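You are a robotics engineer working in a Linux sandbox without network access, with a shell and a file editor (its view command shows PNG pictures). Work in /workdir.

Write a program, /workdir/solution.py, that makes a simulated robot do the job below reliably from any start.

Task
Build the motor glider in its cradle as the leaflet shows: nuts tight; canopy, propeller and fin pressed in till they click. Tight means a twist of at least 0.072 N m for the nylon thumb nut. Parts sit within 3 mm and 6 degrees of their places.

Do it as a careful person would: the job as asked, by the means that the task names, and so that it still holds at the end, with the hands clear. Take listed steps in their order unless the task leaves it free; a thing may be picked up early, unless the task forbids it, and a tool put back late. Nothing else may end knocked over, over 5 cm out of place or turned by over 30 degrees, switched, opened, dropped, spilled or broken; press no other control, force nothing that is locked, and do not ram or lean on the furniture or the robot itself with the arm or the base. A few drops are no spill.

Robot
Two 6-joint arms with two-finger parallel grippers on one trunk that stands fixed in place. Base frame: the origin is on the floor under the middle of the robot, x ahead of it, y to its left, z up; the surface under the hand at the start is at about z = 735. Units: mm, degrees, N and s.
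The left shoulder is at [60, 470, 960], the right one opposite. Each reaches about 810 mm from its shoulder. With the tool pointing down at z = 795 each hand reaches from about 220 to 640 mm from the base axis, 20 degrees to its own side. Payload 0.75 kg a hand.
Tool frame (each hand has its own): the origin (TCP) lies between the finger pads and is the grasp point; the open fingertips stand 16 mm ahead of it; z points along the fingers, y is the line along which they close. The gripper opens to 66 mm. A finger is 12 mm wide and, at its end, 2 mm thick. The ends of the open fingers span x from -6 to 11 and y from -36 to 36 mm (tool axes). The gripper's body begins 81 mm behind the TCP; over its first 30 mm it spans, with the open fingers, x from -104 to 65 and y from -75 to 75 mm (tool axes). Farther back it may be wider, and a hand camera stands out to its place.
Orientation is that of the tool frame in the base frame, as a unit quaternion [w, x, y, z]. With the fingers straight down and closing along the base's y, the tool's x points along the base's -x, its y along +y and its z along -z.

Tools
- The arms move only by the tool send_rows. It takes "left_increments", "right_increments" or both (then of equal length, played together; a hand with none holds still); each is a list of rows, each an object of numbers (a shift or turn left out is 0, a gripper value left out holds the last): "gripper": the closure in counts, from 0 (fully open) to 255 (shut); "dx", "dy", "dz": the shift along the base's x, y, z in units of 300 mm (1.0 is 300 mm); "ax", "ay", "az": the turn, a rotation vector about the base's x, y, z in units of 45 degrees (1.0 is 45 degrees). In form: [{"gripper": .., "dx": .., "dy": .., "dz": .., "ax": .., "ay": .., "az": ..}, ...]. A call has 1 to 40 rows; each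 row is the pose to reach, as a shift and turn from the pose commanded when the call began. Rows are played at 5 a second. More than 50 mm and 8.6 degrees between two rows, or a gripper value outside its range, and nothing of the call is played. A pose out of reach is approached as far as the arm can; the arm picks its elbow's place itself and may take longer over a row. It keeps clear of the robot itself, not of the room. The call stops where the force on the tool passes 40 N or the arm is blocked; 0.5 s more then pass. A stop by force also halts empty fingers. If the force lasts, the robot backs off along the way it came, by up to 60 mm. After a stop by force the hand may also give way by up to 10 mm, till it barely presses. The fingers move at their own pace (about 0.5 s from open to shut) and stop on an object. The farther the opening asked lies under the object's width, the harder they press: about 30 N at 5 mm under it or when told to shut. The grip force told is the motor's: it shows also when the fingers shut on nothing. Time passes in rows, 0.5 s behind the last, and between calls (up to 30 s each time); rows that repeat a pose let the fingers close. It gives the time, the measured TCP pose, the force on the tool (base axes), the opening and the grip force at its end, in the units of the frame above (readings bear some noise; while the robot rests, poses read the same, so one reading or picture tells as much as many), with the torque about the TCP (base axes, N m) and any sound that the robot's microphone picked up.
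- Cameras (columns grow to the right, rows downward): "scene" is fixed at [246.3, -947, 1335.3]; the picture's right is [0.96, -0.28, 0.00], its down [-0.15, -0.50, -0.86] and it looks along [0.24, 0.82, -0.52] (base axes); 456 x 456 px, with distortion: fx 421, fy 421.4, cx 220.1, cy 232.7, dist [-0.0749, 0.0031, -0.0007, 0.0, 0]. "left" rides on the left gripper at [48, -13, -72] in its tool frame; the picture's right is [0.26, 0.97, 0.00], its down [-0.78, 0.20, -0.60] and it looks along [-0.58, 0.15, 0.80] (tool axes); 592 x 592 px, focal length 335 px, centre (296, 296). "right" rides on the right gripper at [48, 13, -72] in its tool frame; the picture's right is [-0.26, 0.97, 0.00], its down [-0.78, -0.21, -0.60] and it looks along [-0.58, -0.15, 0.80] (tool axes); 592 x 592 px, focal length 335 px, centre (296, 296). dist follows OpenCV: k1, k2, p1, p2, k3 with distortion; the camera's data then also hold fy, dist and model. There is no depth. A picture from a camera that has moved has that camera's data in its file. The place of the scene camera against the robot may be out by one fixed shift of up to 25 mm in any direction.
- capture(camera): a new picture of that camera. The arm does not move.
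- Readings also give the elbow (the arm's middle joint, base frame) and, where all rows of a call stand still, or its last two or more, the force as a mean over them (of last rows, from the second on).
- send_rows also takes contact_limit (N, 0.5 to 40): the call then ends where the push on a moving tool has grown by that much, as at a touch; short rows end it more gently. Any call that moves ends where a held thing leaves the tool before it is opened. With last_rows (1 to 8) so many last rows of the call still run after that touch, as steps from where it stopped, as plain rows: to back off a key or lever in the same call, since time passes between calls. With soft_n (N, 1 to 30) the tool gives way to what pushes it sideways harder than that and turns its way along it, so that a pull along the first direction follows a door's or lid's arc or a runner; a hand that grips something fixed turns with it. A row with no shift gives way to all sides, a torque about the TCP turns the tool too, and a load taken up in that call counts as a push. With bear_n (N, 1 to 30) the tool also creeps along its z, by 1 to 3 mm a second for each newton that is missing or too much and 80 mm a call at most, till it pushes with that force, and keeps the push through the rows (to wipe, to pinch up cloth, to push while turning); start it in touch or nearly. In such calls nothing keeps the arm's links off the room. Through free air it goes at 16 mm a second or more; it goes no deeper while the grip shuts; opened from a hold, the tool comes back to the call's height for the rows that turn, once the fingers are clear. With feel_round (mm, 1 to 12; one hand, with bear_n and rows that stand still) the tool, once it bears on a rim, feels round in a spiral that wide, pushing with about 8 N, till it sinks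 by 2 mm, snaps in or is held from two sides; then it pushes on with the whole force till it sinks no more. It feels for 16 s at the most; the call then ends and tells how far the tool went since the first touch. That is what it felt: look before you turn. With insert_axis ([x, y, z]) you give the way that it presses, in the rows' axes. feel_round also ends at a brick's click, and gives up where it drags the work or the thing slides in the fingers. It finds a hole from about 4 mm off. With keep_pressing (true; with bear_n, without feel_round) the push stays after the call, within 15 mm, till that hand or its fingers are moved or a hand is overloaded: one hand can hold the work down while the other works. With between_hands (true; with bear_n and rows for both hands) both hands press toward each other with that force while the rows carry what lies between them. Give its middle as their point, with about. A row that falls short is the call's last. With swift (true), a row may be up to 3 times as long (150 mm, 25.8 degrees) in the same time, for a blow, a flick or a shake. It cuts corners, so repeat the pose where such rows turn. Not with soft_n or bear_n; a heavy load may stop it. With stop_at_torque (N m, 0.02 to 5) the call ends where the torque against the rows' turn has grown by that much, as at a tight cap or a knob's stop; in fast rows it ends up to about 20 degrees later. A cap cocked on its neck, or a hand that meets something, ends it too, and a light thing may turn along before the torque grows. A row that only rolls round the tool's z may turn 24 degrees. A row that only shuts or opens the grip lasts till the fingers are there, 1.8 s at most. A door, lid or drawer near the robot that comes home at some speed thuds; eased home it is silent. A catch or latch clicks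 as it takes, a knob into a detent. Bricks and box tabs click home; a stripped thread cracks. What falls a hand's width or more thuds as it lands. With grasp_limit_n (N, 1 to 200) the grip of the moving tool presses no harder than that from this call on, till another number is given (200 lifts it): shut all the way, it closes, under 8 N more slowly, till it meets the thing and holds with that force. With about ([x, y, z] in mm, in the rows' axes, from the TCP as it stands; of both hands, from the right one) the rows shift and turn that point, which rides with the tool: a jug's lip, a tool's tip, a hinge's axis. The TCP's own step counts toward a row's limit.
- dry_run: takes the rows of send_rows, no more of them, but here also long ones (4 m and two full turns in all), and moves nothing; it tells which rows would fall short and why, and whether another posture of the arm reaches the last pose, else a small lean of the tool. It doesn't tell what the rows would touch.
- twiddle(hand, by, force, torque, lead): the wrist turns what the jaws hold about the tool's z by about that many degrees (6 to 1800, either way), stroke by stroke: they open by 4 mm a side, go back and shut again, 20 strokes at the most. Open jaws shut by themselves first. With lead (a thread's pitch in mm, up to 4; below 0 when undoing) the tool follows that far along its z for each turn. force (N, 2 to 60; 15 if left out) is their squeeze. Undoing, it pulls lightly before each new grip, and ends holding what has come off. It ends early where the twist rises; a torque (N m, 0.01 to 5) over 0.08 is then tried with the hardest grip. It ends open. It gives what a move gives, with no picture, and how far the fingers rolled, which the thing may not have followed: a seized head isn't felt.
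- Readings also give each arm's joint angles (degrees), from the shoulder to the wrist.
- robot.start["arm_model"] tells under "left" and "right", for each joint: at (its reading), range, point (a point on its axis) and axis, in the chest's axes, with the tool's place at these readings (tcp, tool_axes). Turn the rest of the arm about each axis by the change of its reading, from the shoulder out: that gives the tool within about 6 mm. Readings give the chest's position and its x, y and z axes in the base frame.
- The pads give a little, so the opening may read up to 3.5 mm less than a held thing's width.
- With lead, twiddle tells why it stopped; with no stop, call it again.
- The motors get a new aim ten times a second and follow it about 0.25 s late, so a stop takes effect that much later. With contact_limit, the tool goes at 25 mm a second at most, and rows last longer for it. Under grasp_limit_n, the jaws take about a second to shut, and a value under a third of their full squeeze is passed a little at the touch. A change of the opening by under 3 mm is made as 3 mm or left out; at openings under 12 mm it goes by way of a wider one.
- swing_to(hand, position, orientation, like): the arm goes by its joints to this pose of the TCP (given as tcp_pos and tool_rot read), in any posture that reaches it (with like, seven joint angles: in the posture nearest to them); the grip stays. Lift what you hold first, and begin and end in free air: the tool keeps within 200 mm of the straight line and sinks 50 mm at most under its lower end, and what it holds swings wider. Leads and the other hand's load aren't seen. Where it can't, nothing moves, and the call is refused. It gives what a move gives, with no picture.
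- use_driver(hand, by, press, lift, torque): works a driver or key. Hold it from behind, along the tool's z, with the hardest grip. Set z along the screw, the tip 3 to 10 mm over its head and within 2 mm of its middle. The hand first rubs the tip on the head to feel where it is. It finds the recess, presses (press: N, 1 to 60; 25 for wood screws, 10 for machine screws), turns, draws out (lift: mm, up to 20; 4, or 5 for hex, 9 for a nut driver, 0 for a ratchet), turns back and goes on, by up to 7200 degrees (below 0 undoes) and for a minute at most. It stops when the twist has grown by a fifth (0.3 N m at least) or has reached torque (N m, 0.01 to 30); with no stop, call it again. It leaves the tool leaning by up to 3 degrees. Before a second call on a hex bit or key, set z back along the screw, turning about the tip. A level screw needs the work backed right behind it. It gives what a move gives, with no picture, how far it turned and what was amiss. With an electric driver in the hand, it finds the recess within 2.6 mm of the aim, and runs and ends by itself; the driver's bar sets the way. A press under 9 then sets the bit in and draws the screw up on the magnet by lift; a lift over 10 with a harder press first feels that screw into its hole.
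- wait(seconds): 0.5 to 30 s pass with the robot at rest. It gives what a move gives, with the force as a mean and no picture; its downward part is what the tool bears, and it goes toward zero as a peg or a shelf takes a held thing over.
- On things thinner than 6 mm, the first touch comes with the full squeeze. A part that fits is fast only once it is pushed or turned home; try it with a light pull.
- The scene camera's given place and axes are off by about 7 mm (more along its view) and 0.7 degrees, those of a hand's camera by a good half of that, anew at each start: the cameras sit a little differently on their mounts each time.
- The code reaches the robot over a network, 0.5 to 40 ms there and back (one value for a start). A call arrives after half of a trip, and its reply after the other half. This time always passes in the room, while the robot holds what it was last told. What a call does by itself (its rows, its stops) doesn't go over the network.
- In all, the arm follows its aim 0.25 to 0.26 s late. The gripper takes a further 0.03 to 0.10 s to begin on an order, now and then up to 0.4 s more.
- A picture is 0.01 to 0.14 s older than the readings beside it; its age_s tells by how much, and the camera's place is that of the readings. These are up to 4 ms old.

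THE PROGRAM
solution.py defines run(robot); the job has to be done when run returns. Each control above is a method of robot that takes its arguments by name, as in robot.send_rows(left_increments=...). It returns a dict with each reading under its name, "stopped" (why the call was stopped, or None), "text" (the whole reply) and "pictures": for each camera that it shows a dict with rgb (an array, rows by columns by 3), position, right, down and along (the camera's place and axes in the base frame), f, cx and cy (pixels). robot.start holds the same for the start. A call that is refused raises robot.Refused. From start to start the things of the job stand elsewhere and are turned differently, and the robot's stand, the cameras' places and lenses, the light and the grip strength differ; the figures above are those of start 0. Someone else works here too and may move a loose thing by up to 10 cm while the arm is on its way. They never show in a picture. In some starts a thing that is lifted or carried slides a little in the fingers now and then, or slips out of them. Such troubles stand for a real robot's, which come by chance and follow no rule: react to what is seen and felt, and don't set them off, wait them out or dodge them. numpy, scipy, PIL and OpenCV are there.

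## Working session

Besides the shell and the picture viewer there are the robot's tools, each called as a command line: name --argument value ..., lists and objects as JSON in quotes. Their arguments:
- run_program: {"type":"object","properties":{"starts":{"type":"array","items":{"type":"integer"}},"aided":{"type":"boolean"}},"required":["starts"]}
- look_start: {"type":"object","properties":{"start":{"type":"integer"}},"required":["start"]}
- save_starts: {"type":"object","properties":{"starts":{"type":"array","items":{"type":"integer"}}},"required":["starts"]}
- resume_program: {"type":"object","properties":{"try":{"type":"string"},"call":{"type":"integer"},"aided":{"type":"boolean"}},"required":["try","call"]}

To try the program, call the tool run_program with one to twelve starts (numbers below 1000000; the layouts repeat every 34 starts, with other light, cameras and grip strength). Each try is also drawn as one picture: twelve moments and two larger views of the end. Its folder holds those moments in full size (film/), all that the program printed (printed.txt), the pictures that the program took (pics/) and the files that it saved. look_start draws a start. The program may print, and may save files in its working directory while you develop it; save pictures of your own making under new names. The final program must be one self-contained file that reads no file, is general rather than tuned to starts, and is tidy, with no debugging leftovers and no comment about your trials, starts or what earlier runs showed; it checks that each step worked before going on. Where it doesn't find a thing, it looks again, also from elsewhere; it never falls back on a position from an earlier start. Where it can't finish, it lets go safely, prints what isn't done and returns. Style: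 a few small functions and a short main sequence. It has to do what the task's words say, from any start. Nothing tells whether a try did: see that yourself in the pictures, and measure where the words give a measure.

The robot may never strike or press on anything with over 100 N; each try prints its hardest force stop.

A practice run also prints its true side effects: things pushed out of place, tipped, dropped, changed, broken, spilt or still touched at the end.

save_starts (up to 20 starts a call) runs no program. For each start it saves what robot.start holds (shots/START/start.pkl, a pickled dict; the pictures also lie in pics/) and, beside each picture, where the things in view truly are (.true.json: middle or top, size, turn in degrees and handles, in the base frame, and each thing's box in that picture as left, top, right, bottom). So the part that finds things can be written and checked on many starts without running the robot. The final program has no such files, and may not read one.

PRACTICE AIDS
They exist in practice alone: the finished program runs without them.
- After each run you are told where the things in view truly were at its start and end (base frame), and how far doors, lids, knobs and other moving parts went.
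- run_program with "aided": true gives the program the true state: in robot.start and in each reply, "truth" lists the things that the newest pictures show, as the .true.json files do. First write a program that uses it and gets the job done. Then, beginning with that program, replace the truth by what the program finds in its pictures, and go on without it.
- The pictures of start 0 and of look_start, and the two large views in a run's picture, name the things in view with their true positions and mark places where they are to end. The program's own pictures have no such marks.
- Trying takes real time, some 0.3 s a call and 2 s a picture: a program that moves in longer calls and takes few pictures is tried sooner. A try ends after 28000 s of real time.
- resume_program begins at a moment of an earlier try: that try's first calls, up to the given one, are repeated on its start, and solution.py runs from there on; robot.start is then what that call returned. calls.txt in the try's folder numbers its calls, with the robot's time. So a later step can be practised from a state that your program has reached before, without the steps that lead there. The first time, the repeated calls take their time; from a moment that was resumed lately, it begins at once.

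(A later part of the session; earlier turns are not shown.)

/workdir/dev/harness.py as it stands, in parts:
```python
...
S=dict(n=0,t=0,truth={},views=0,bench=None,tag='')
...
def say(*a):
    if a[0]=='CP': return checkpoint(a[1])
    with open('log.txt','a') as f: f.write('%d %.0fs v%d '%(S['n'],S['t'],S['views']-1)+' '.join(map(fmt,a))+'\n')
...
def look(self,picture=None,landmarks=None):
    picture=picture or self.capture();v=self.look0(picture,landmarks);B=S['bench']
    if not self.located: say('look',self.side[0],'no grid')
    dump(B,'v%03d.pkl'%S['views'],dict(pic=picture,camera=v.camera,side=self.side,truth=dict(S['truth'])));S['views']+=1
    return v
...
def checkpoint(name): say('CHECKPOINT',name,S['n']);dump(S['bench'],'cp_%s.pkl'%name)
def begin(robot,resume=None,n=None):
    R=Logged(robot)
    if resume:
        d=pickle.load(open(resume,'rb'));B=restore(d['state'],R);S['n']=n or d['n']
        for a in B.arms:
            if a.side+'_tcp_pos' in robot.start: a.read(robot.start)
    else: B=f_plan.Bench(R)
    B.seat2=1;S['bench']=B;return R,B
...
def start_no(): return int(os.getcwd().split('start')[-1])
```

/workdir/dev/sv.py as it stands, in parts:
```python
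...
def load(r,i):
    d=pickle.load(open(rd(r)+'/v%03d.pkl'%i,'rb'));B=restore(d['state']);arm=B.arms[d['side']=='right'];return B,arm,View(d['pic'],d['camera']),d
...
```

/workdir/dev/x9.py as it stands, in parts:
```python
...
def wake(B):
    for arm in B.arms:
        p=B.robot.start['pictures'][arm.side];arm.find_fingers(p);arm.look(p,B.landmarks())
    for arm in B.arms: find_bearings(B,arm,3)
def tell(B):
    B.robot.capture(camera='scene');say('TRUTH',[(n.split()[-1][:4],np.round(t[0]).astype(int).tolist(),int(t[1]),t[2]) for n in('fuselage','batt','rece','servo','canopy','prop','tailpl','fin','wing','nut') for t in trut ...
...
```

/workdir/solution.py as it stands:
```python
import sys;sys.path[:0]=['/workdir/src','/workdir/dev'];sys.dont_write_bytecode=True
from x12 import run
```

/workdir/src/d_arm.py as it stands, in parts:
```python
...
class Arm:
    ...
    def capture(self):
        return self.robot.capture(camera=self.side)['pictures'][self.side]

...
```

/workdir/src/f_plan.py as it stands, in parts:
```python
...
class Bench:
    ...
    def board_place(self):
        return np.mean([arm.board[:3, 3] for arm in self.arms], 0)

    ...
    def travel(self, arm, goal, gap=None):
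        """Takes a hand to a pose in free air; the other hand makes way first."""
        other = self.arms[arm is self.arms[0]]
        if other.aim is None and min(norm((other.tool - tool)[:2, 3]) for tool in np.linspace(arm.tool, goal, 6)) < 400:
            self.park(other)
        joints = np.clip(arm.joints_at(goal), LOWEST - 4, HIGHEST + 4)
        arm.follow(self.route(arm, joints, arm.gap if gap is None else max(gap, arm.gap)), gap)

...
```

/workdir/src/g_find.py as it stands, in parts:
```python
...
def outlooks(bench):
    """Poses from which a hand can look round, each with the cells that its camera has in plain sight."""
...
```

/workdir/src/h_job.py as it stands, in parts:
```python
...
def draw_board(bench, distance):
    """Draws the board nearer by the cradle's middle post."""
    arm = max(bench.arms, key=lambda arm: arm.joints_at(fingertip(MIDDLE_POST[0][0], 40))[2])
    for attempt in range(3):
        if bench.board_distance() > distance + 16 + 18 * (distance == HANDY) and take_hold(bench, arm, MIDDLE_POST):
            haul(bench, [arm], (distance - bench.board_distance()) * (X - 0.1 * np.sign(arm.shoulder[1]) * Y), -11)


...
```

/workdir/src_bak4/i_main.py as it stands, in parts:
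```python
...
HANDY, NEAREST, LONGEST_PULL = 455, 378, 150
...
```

```bash
cd /workdir; W=170 dev/lg 044_start45 200 | grep -v squares | cut -c1-140 | head -90
```

```text
0 v-1 look l no grid
0 v0 look r no grid
2 v1 look l no grid
11 v5 look r no grid
17 v9 CHECKPOINT seen 17
20 v10 rehearsed [-2.54 2.85 9.79 0.97 -0.68 0.08]
21 v10 rehearsed [ 0.11 1.37 0.29 0.3 -0.1 -0.05]
22 v10 arrived [-0.64 -1.44 0.29 -0.44 0.02 -0.08] [-2.7 -4.2 1. ]
23 v10 handle right 19.80 [-0.45 0.25 -0.48 -0.12 0.01 0.04]
24 v10 stroke [([-141.24, -0.69, -0.08, 0.2 , -0.3 , 2.43])] [ 1. 7.6 -1.7]
29 v10 look l no grid
33 v13 board [([422.41, -18.39, 749.5 ]), ([420.21, -20.7 , 750.3 ])] [(2.046109369150774), (1.766386449286871)]
34 v13 CHECKPOINT pulled 34
34 v13 {'name': 'blue project board', 'centre': [415.0, -20.0, 771.0], 'size': [900.0, 390.0, 72.0], 'yaw': -88.0, 'tilt': 0, 'foot_top_z': 
35 v13 TRUTH [('fuse', [15, -4, 68], 0, 0), ('batt', [-86, 369, 10], 212, 0), ('rece', [90, 256, 10], 141, 0), ('serv', [-115, -314, 13], -1
35 v13 PLAN propeller left 21 True 9.85 5.00 [ 15. 200. 56.]
37 v14 measure propeller 118 155 [-0.73 -1.06 -0. -0.08 0. -0.63]
38 v14 rehearsed [ 1.53 1.12 4.18 0.19 -0.18 0.51]
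39 v14 rehearsed [ 0.85 0. -0.7 -0.15 -0.18 0.2 ]
40 v15 measure propeller 149 188 [-0.05 0.12 -0.01 -0.15 -0. -0.21]
41 v15 arrived [-2.47 0.28 -0.39 -0.05 0.62 -0.28] [-1.2 0.5 0.1]
42 v15 arrived [ 0.61 0.53 0.19 0.02 -0.26 0.08] [-0.8 -0.5 0.7]
44 v15 gripped 24.30 32.40 26 [ 1.46 -0.63 -0.13] [-0.4 -0.1 1.3]
45 v16 load propeller [(171, 220), (169, 217)] [ 1.38 0.04 -0.69 1.85 0.07 0.66]
49 v17 rehearsed [-2.26 2.87 -0.33 -0.18 0.34 -0.02]
50 v17 rehearsed [ 0.08 -0.15 0.59 -0.2 0.23 -0.13]
54 v18 load propeller [(170, 223), (169, 220)] [ 0.06 -0.06 -0.2 0.07 -0.28 0.03]
54 v18 glider 66 80 [-0.75 -0.67 -0.08 -0. 0.06 0.03]
54 v18 offset 19.19 [ 0.78 0. 23.74] [ 1. -0.22 -0.52]
55 v18 rehearsed [ 0.37 3. 2.34 -0.36 -0.4 0.16]
56 v18 rehearsed [ 1.08 -0.58 0.25 0.04 0.01 0.31]
57 v19 load propeller [(173, 222), (173, 220)] [-0.04 0.01 0.02 0.15 0.11 -0.03]
57 v19 glider 83 94 [-0.81 -0.71 0.05 0. -0.05 0.05]
57 v19 offset 18.68 [1.22 0. 0.11] [ 0.03 -0.04 0.31]
57 v19 CHECKPOINT over5 57
58 v19 peck -0.21 [ 1.19 0. -0.32] [-2.5 1.7 2.2]
59 v20 load propeller [(158, 210), (158, 209)] [ 0.02 0. -0.01 0.08 0.02 0.03]
59 v20 glider 99 122 [ 0.32 -0.81 0.34 -0.07 -0.05 0.02]
59 v20 offset 4.70 [-0.09 0. -0.49] [-0.1 -0.13 -0.07]
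60 v20 push 3.00 1.15 [-1.43 0. -0.42] [-2.6 8.5 5.1]
61 v20 push 5.50 1.12 [-0.05 0. -0.27] [-2.5 12. 3. ]
62 v20 push 8.00 1.11 [ 0.32 0. -0.18] [-4.1 16. 2.4]
63 v20 !!  {'heard': 'snap'}
63 v20 push 10.50 0.20 [ 0.1 0. -0.11] [-4.2 19.3 4.8]
65 v20 TR [('fuselage', [14.9, -4.5, 68.0], (0.0), 0, [36.0, 100.0]), ('propeller', [15.4, 210.6, 56.0], (-90.0), 90, [43.0, 70.0])]
66 v20 look l no grid
68 v21 TR [('fuselage', [14.9, -4.5, 68.0], (0.0), 0, [36.0, 100.0]), ('propeller', [15.4, 210.6, 56.0], (-90.0), 90, [42.0, 70.0])]
69 v22 pinch [ 15.72 215.82 55.09] 48.30
71 v22 TR [('fuselage', [14.9, -4.5, 68.0], (0.0), 0, [36.0, 100.0]), ('propeller', [15.4, 210.6, 56.0], (-90.0), 90, [42.0, 70.0])]
74 v23 glider 127 141 [ 0.52 -0.65 0.15 -0.01 0.22 -0.05]
74 v23 seated propeller [(133, 166), (133, 166)] [-0.07 0.06 0.11 0.46 -0.78 -0.46]
74 v23 CHECKPOINT done5 74
75 v23 TRUTH [('fuse', [15, -5, 68], 0, 0), ('batt', [-86, 369, 10], 212, 0), ('rece', [90, 256, 10], 141, 0), ('serv', [-115, -314, 13], -1
75 v23 PLAN tailplane right 6 True 0.00 0.22 [ 15.2 -176.64 64.25]
77 v24 measure tailplane 298 298 [ 1.86 0.52 -0.01 -0.08 0.05 0.02]
78 v24 rehearsed [ 1.05 2.05 7.09 0.13 -0.59 -0.32]
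79 v24 rehearsed [-0.89 -0.31 -0.16 -0.08 0.22 0.14]
80 v25 measure tailplane 347 347 [ 0.06 0.02 0.08 -0.12 0.04 -0. ]
81 v25 arrived [-1.14 -0.32 -0.41 -0.03 0.14 0.07] [-1.6 -0.3 0.5]
83 v25 gripped 34.50 30.40 59.30 [ 0.49 -0.55 -0.59] [-0.8 -0.1 0.8]
84 v26 load tailplane [(291, 293)] [-0.73 -0.32 -0.62 0.84 0.12 -0.09]
88 v27 load tailplane [(219, 293), (221, 293)] [-0.15 0. 0.04 -0.13 0.08 0.03]
88 v27 glider 118 118 [ 0.51 -0.88 -0.02 0. -0.41 0.03]
88 v27 offset 43.68 [ 1.58 43.09 0. ] [-0.14 0.12 -0.09]
89 v27 rehearsed [ 2.41 3.5 3.04 0.32 -0.63 -0.18]
90 v27 rehearsed [-0.52 -0.94 -0.5 -0.12 -0.16 -0.18]
91 v28 load tailplane [(277, 293)] [ 0.11 0.03 -0.09 0.05 -0. -0. ]
91 v28 glider 27 43 [ 0.08 -0.87 0.02 0.01 -0.06 -0.07]
91 v28 offset 10.65 [-0.08 -0.81 0. ] [-0.18 -0.5 -0.02]
91 v28 CHECKPOINT over6 91
92 v28 poise 5.04 [-1.13 -0.61 0. ] [-0.8 -1.3 0.7]
93 v28 poise 3.83 [-0.32 0.11 0. ] [-1.7 -1.3 0.3]
94 v28 TR [('fuselage', [14.9, -4.5, 68.0], (0.0), 0, [36.0, 100.0]), ('tailplane', [14.8, -176.6, 69.0], (0.0), 1, [66.0, 72.0])]
97 v29 TR [('fuselage', [14.9, -3.5, 68.0], (0.0), 0, [36.0, 100.0]), ('tailplane', [14.7, -180.6, 67.0], (0.0), 0, [64.0, 70.0])]
98 v30 pinch [ 15.51 -176.34 67.41] 65.70
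100 v30 TR [('fuselage', [14.9, -4.5, 68.0], (0.0), 0, [36.0, 100.0]), ('tailplane', [14.9, -175.6, 66.0], (0.0), 0, [64.0, 69.0])]
101 v31 glider 48 52 [ 0.26 -0.95 0.05 0.01 -0.22 -0.11]
101 v31 seated tailplane [(296, 321), (296, 321)] [ 0.1 0.7 -0.23 -0.13 0.21 0.11]
101 v31 CHECKPOINT done6 101
102 v31 TRUTH [('fuse', [15, -5, 68], 0, 0), ('batt', [-86, 369, 10], 212, 0), ('rece', [90, 256, 10], 141, 0), ('serv', [-115, -314, 13], -
106 v32 rehearsed [-5.18 0.66 0.42 -0.18 0.09 0.1 ]
107 v32 rehearsed [-0.51 -0.55 0.31 -0.16 0.19 0.11]
108 v32 arrived [-0.86 -0.72 -0.3 0.11 0.36 -0.38] [-1.2 0.9 1.1]
109 v32 handle left 19.80 [-0.12 -0.17 -0.49 0.22 0.25 -0.37]
112 v33 rehearsed [-3.89 0.72 1.42 0.03 0.26 0.28]
113 v33 rehearsed [-0.32 -1.15 0.22 -0.04 0.26 -0.3 ]
114 v33 arrived [-1.21 0.51 -0.05 0.15 -0.08 0.3 ] [-1.7 -1.2 1.7]
115 v33 handle right 29.70 [-0.03 -4.9 -0.69 -0.25 0.28 -0.31]
116 v33 stroke [([144.94, 1.35, 0.17, -0.23, -0.73, 0.38]), ([144.84, 1.3 , -0.42, 0.57, -0.86, -0.12])] [0.9 0. 0.1]
122 v33 look l no grid
```

```bash
cd /workdir; cat dev/dv.py | head -50; ls runs/041_start9 | head -80; python - <<'E'
import pickle
d=pickle.load(open('/workdir/runs/041_start9/v012.pkl','rb'))
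print(d.keys()); 
for k,v in d['truth'].items(): print(k,v)
E
```

```text
import sys;sys.path[:0]=['/workdir/src','/workdir/dev']
import pickle,glob,time,json
from c_view import *
from mont import mont
np.set_printoptions(precision=2,suppress=True,linewidth=170)
def lab(im,t,y=16):
    im=np.ascontiguousarray(im);cv2.putText(im,t,(3,y),0,0.5,(0,255,0),1);return im
def sd(*a): return np.diag(np.array(a,float)**2)
def draw(v,items,others=(),sc=2,gam=0.7,box=None,size=None,pad=25,reach=3):
    S=[]
    for sh,fr in items:
        p,t,ti=v.samples(sh,fr,[o for o in list(others)+list(items) if o[0] is not sh])
        if len(p)==0: continue
        px,o=v.across(apply(fr,p),t@fr[:3,:3].T);S.append((px,o,v.edges(px,o,ti,reach)))
    if box is None:
        if size and S:
            a=np.vstack([s[0] for s in S]);c=(a.min(0)+a.max(0))/2;w=min(int((a.max(0)-a.min(0)).max()+2*pad),592);x0,y0=np.clip(c-w/2,0,592-w).astype(int);box=(x0,y0,w,w)
        else: box=(0,0,592,592)
    x0,y0,w,h=box
    if size: sc=size/w
    im=cv2.resize(v.rgb[y0:y0+h,x0:x0+w,::-1],(int(round(w*sc)),int(round(h*sc))),interpolation=cv2.INTER_CUBIC);im=(255*(np.clip(im,0,255)/255)**gam).astype('u1')
    f=lambda p:tuple(int(round(16*((a-b+.5)*sc-.5))) for a,b in zip(p,(x0,y0)))
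    for px,o,e in S:
        for a,b,c in zip(px,o,e):
            cv2.circle(im,f(a),16,(0,0,255) if np.isnan(c) else (0,255,0) if abs(c)<1 else (0,255,255),-1,cv2.LINE_AA,4)
    return im
def calib(make,p0,obs,prior,reaches=(6,4,3,2,2),verbose=True):
    """make(p, ob)->Shape; obs: list of dict(v, key, others); poses: shared dict in each ob['poses'][key]=(frame, guess, spread)"""
    names=list(p0);p=np.array([p0[k] for k in names],float);pp=p.copy();pr=np.array([1/prior.get(k,prior['*'])**2 for k in names])
    P=obs[0]['poses'];keys=list(P);n=len(p)
    for reach in reaches:
        H=np.zeros((n+6*len(keys),)*2);b=np.zeros(len(H));allr=[];cache={}
        def shapes(ob):
            k=ob.get('sk')
            if k not in cache: cache[k]=[make(dict(zip(names,p+d)),ob) for d in np.vstack([np.zeros(n),0.02*np.eye(n)])]
            return cache[k]
        for ob in obs:
            v=ob['v'];fr=P[ob['key']][0];sh=shapes(ob);pts,tan,ti=v.samples(sh[0],fr,ob.get('others',()))
            if 'sel' in ob: k=ob['sel'](pts);pts,tan,ti=pts[k],tan[k],ti[k]
            if len(pts)<6: continue
            W=apply(fr,pts);px,o=v.across(W,tan@fr[:3,:3].T);e=v.edges(px,o,ti,reach);ok=np.isfinite(e);r=-np.nan_to_num(e)
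            loc=apply(inv(v.camera),W);pull=np.c_[o,-np.sum(o*loc[:,:2],1)/loc[:,2]]*v.focal/loc[:,2:]@v.camera[:3,:3].T
            J=np.zeros((len(r),len(H)));i=n+6*keys.index(ob['key']);J[:,i:i+6]=np.c_[pull,np.radians(np.cross(W-fr[:3,3],pull))]
            for j in range(n):
                E=np.vstack([it.ends for it in sh[j+1].solids+sh[j+1].marks if it.tint is not None]);d=E[:,1]-E[:,0]
                t=np.clip(np.einsum('ijk,jk->ij',pts[:,None]-E[:,0],d)/np.maximum((d*d).sum(1),1e-9),0,1);Q=E[:,0]+t[...,None]*d-pts[:,None]
                Q=Q[np.arange(len(pts)),norm(Q,axis=2).argmin(1)];Q[norm(Q,axis=1)>0.2]=0;J[:,j]=np.sum((Q@fr[:3,:3].T)*pull,1)/0.02
            w=ok/(1+(r/max(reach/2,.7))**2)**2;H+=J.T@(J*w[:,None]);b+=J.T@(w*r);allr.append(np.where(ok,r,np.nan))
        H[:n,:n]+=np.diag(pr);b[:n]+=pr*(p-pp)
        for i,k in enumerate(keys):
calls.pkl
calls.txt
cp_found.pkl
cp_pulled.pkl
cp_seen.pkl
film
film.png
log.txt
pics
printed.txt
solution.py
v000.pkl
v001.pkl
v002.pkl
v003.pkl
v004.pkl
v005.pkl
v006.pkl
v007.pkl
v008.pkl
v009.pkl
v010.pkl
v011.pkl
v012.pkl
v013.pkl
v014.pkl
v015.pkl
v016.pkl
v017.pkl
v018.pkl
v019.pkl
v020.pkl
v021.pkl
v022.pkl
v023.pkl
v024.pkl
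v025.pkl
v026.pkl
v027.pkl
v028.pkl
v029.pkl
v030.pkl
v031.pkl
v032.pkl
v033.pkl
v034.pkl
v035.pkl
v036.pkl
v037.pkl
v038.pkl
v039.pkl
v040.pkl
v041.pkl
dict_keys(['state', 'n', 'pic', 'camera', 'side', 'truth'])
slim battery [{'name': 'slim battery', 'centre': [597.0, 455.0, 743.0], 'size': [44.0, 16.0, 20.0], 'yaw': -17.0, 'tilt': 90, 'foot_top_z': [735.0, 751.0]}]
glider receiver [{'name': 'glider receiver', 'centre': [672.0, 330.0, 757.0], 'size': [22.0, 14.0, 20.0], 'yaw': -119.0, 'tilt': 0, 'foot_top_z': [747.0, 767.0]}]
tail servo [{'name': 'tail servo', 'centre': [390.0, -441.0, 760.0], 'size': [22.0, 18.0, 26.0], 'yaw': -19.0, 'tilt': 0, 'foot_top_z': [747.0, 773.0]}, {'name': 'tail servo', 'centre': [366.0, -396.0, 760.0], 'size': [22.0, 18.0, 26.0], 'yaw': 137.0, 'tilt': 0, 'foot_top_z': [747.0, 773.0]}]
glider wing [{'name': 'glider wing', 'centre': [380.0, -16.0, 769.0], 'size': [78.0, 462.0, 20.0], 'yaw': -6.0, 'tilt': 0, 'foot_top_z': [759.0, 779.0]}]
glider tailplane [{'name': 'glider tailplane', 'centre': [487.0, -313.0, 759.0], 'size': [59.0, 172.0, 5.0], 'yaw': -96.0, 'tilt': 0, 'foot_top_z': [757.0, 762.0]}]
glider canopy [{'name': 'glider canopy', 'centre': [561.0, 248.0, 759.0], 'size': [92.0, 44.0, 25.0], 'yaw': -89.0, 'tilt': 0, 'foot_top_z': [747.0, 772.0]}]
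glider fin [{'name': 'glider fin', 'centre': [548.0, -423.0, 789.0], 'size': [66.0, 5.0, 84.0], 'yaw': -96.0, 'tilt': 8, 'foot_top_z': [747.0, 831.0]}]
glider propeller [{'name': 'glider propeller', 'centre': [534.0, 350.0, 768.0], 'size': [108.0, 26.0, 45.0], 'yaw': 174.0, 'tilt': 90, 'foot_top_z': [750.0, 786.0]}]
glider fuselage [{'name': 'glider fuselage', 'centre': [508.0, -31.0, 815.0], 'size': [407.0, 44.0, 64.0], 'yaw': -95.0, 'tilt': 0, 'foot_top_z': [783.0, 847.0]}]
blue project board [{'name': 'blue project board', 'centre': [493.0, -28.0, 771.0], 'size': [900.0, 390.0, 72.0], 'yaw': -96.0, 'tilt': 0, 'foot_top_z': [735.0, 807.0]}]
nylon thumb nut [{'name': 'nylon thumb nut', 'centre': [631.0, -63.0, 753.0], 'size': [16.0, 16.0, 12.0], 'yaw': -79.0, 'tilt': 0, 'foot_top_z': [747.0, 759.0]}, {'name': 'nylon thumb nut', 'centre': [664.0, 78.0, 753.0], 'size': [16.0, 16.0, 12.0], 'yaw': -147.0, 'tilt': 0, 'foot_top_z': [747.0, 759.0]}]
carbon arm [{'name': 'carbon arm', 'centre': [299.0, 684.0, 952.0], 'size': [115.0, 26.0, 5.0], 'yaw': 3.0, 'tilt': 0, 'foot_top_z': [950.0, 955.0]}]
```

```bash
cd /workdir/dev; grep -n "survey\|CHECK" ../runs/041_start9/log.txt | head -12; python sv.py 041_start9 s370 14:n 15:n 16:n 17:n 18:n 19:n 20:n 21:n
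```

```text
19:15 24s v8 CHECKPOINT seen 15
88:95 228s v27 CHECKPOINT pulled 95
90:98 231s v28 survey 0
92:100 234s v29 survey 1
94:102 236s v30 survey 2
96:105 241s v31 survey 3
98:107 244s v32 survey 4
100:109 247s v33 survey 5
102:111 249s v34 survey 6
104:113 251s v35 survey 7
106:113 251s v35 CHECKPOINT found 113
```

View /workdir/pics/m.png

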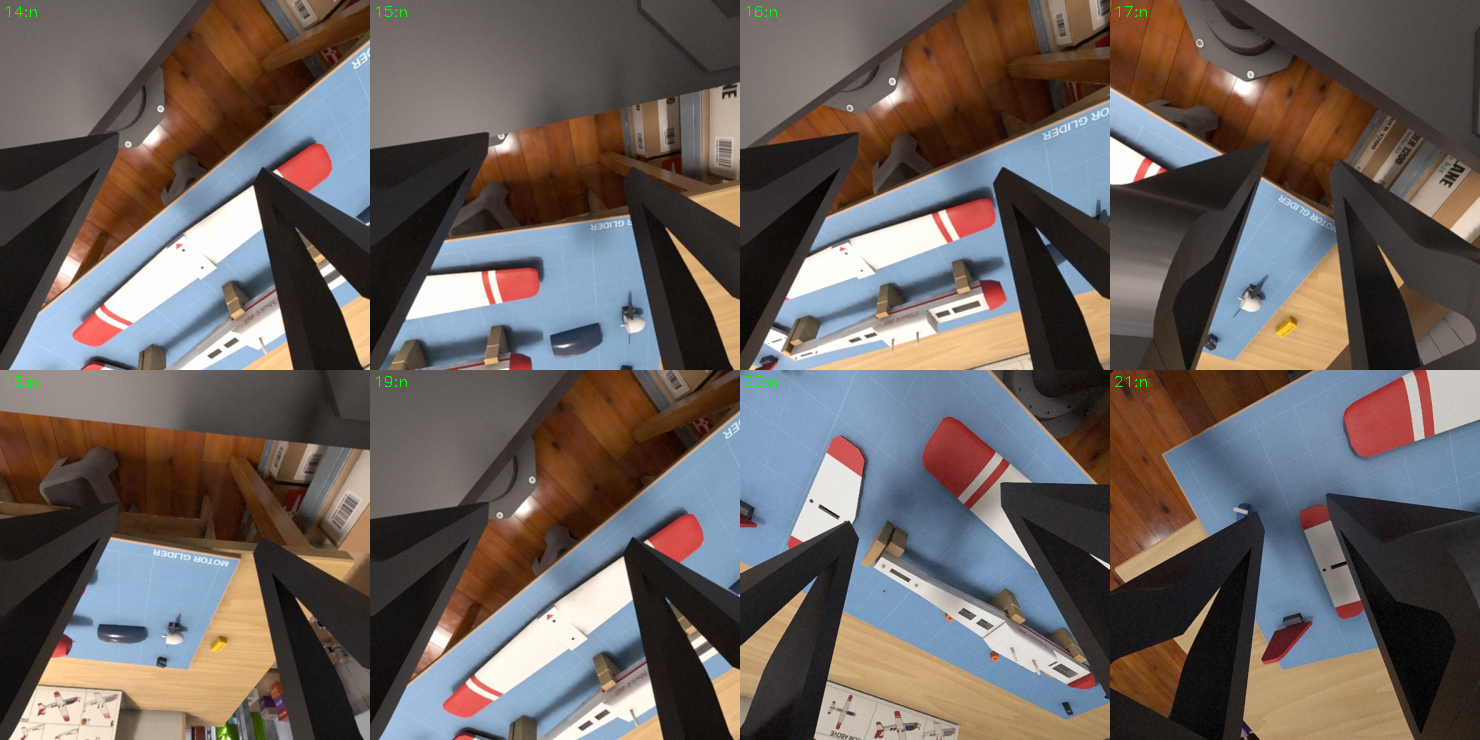

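```bash
cd /workdir/dev; python sv.py 041_start9 s370 28:n 29:n 30:n 31:n 32:n 33:n 34:n 35:n; for s in 9 16 22 25 20 28 5 19 29 15 18 30; do echo -n "$s: "; grep "survey 0" ../runs/041_start$s/log.txt | cut -d' ' -f3; done
```

```text
9: v28
16: v27
22: v26
25: v26
20: v8
28: v22
5: v32
19: v27
29: v19
15: 18: 30: 
```

View /workdir/pics/m.png

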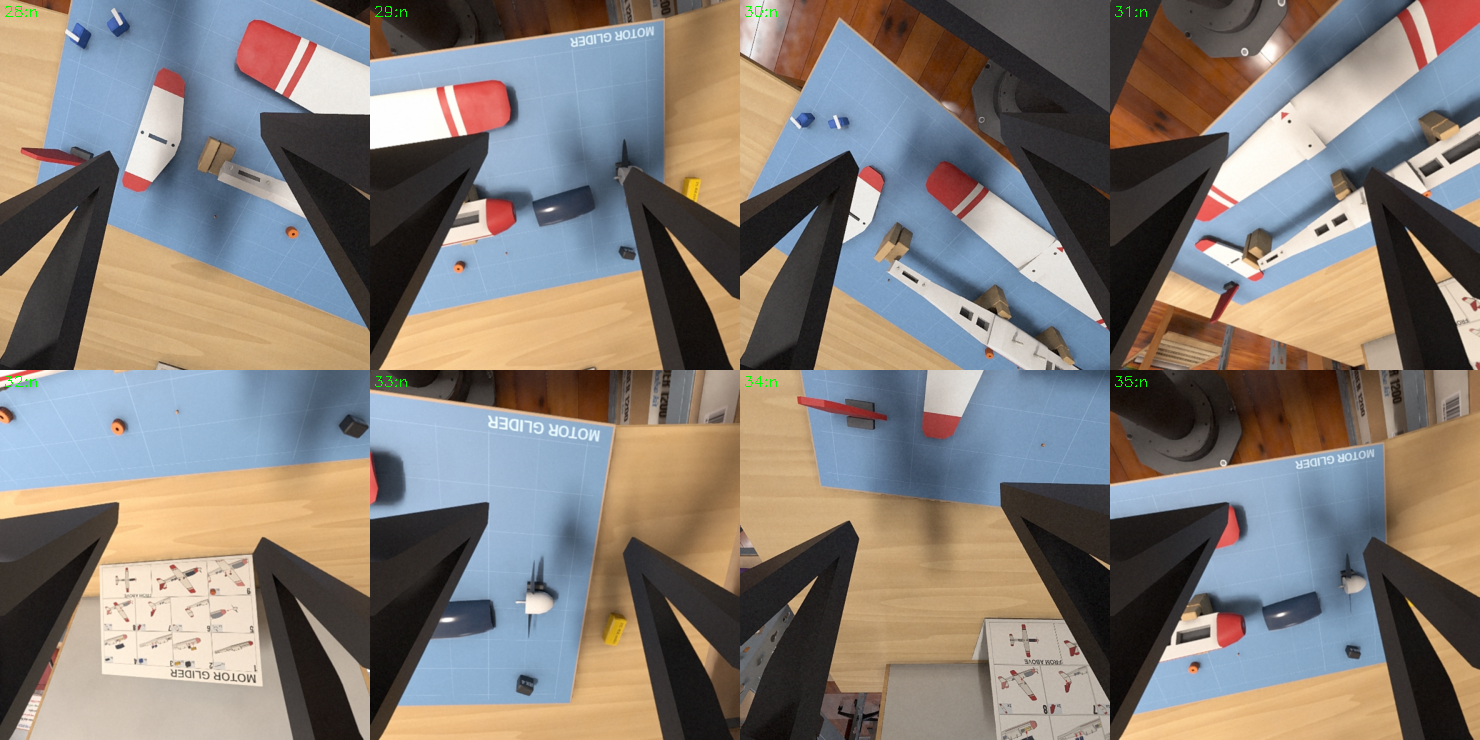

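```bash
cd /workdir/dev; cat > x13.py <<'E'
from harness import *
import i_main,h_job
from i_main import *
from x9 import wake,tell
def survey(B,n):
    hope=np.where(np.all(np.abs(CELLS[:, :2]) < BOARD_HALF + 40, 1), 1.0, 0.2);C=outlooks(B);S['truth'].clear();B.robot.capture(camera='scene')
    for i in range(n):
        arm,tool,seen=C.pop(np.argmax([hope@s for _,_,s in C]));hope*=np.where(seen,.1,1);B.travel(arm,tool,66);arm.look();say('survey',i)
def run(robot):
    k=start_no();R,B=begin(robot);t0=time.time()
    try:
        wake(B);B.board_home=B.board_place();checkpoint('seen');tell(B)
        draw_board(B,HANDY);checkpoint('pulled');survey(B,7);say(S['truth']['blue project board'][0]);checkpoint('found');tell(B)
    except Trouble as t: say('TROUBLE',t);print('TROUBLE',t)
    print('cpu %.0f real %.0f sim %.0f'%(time.process_time(),time.time()-t0,S['t']))
E
cd ..; sed -i 's/from x[0-9]* import/from x13 import/' solution.py
```

```text
(no output)
```

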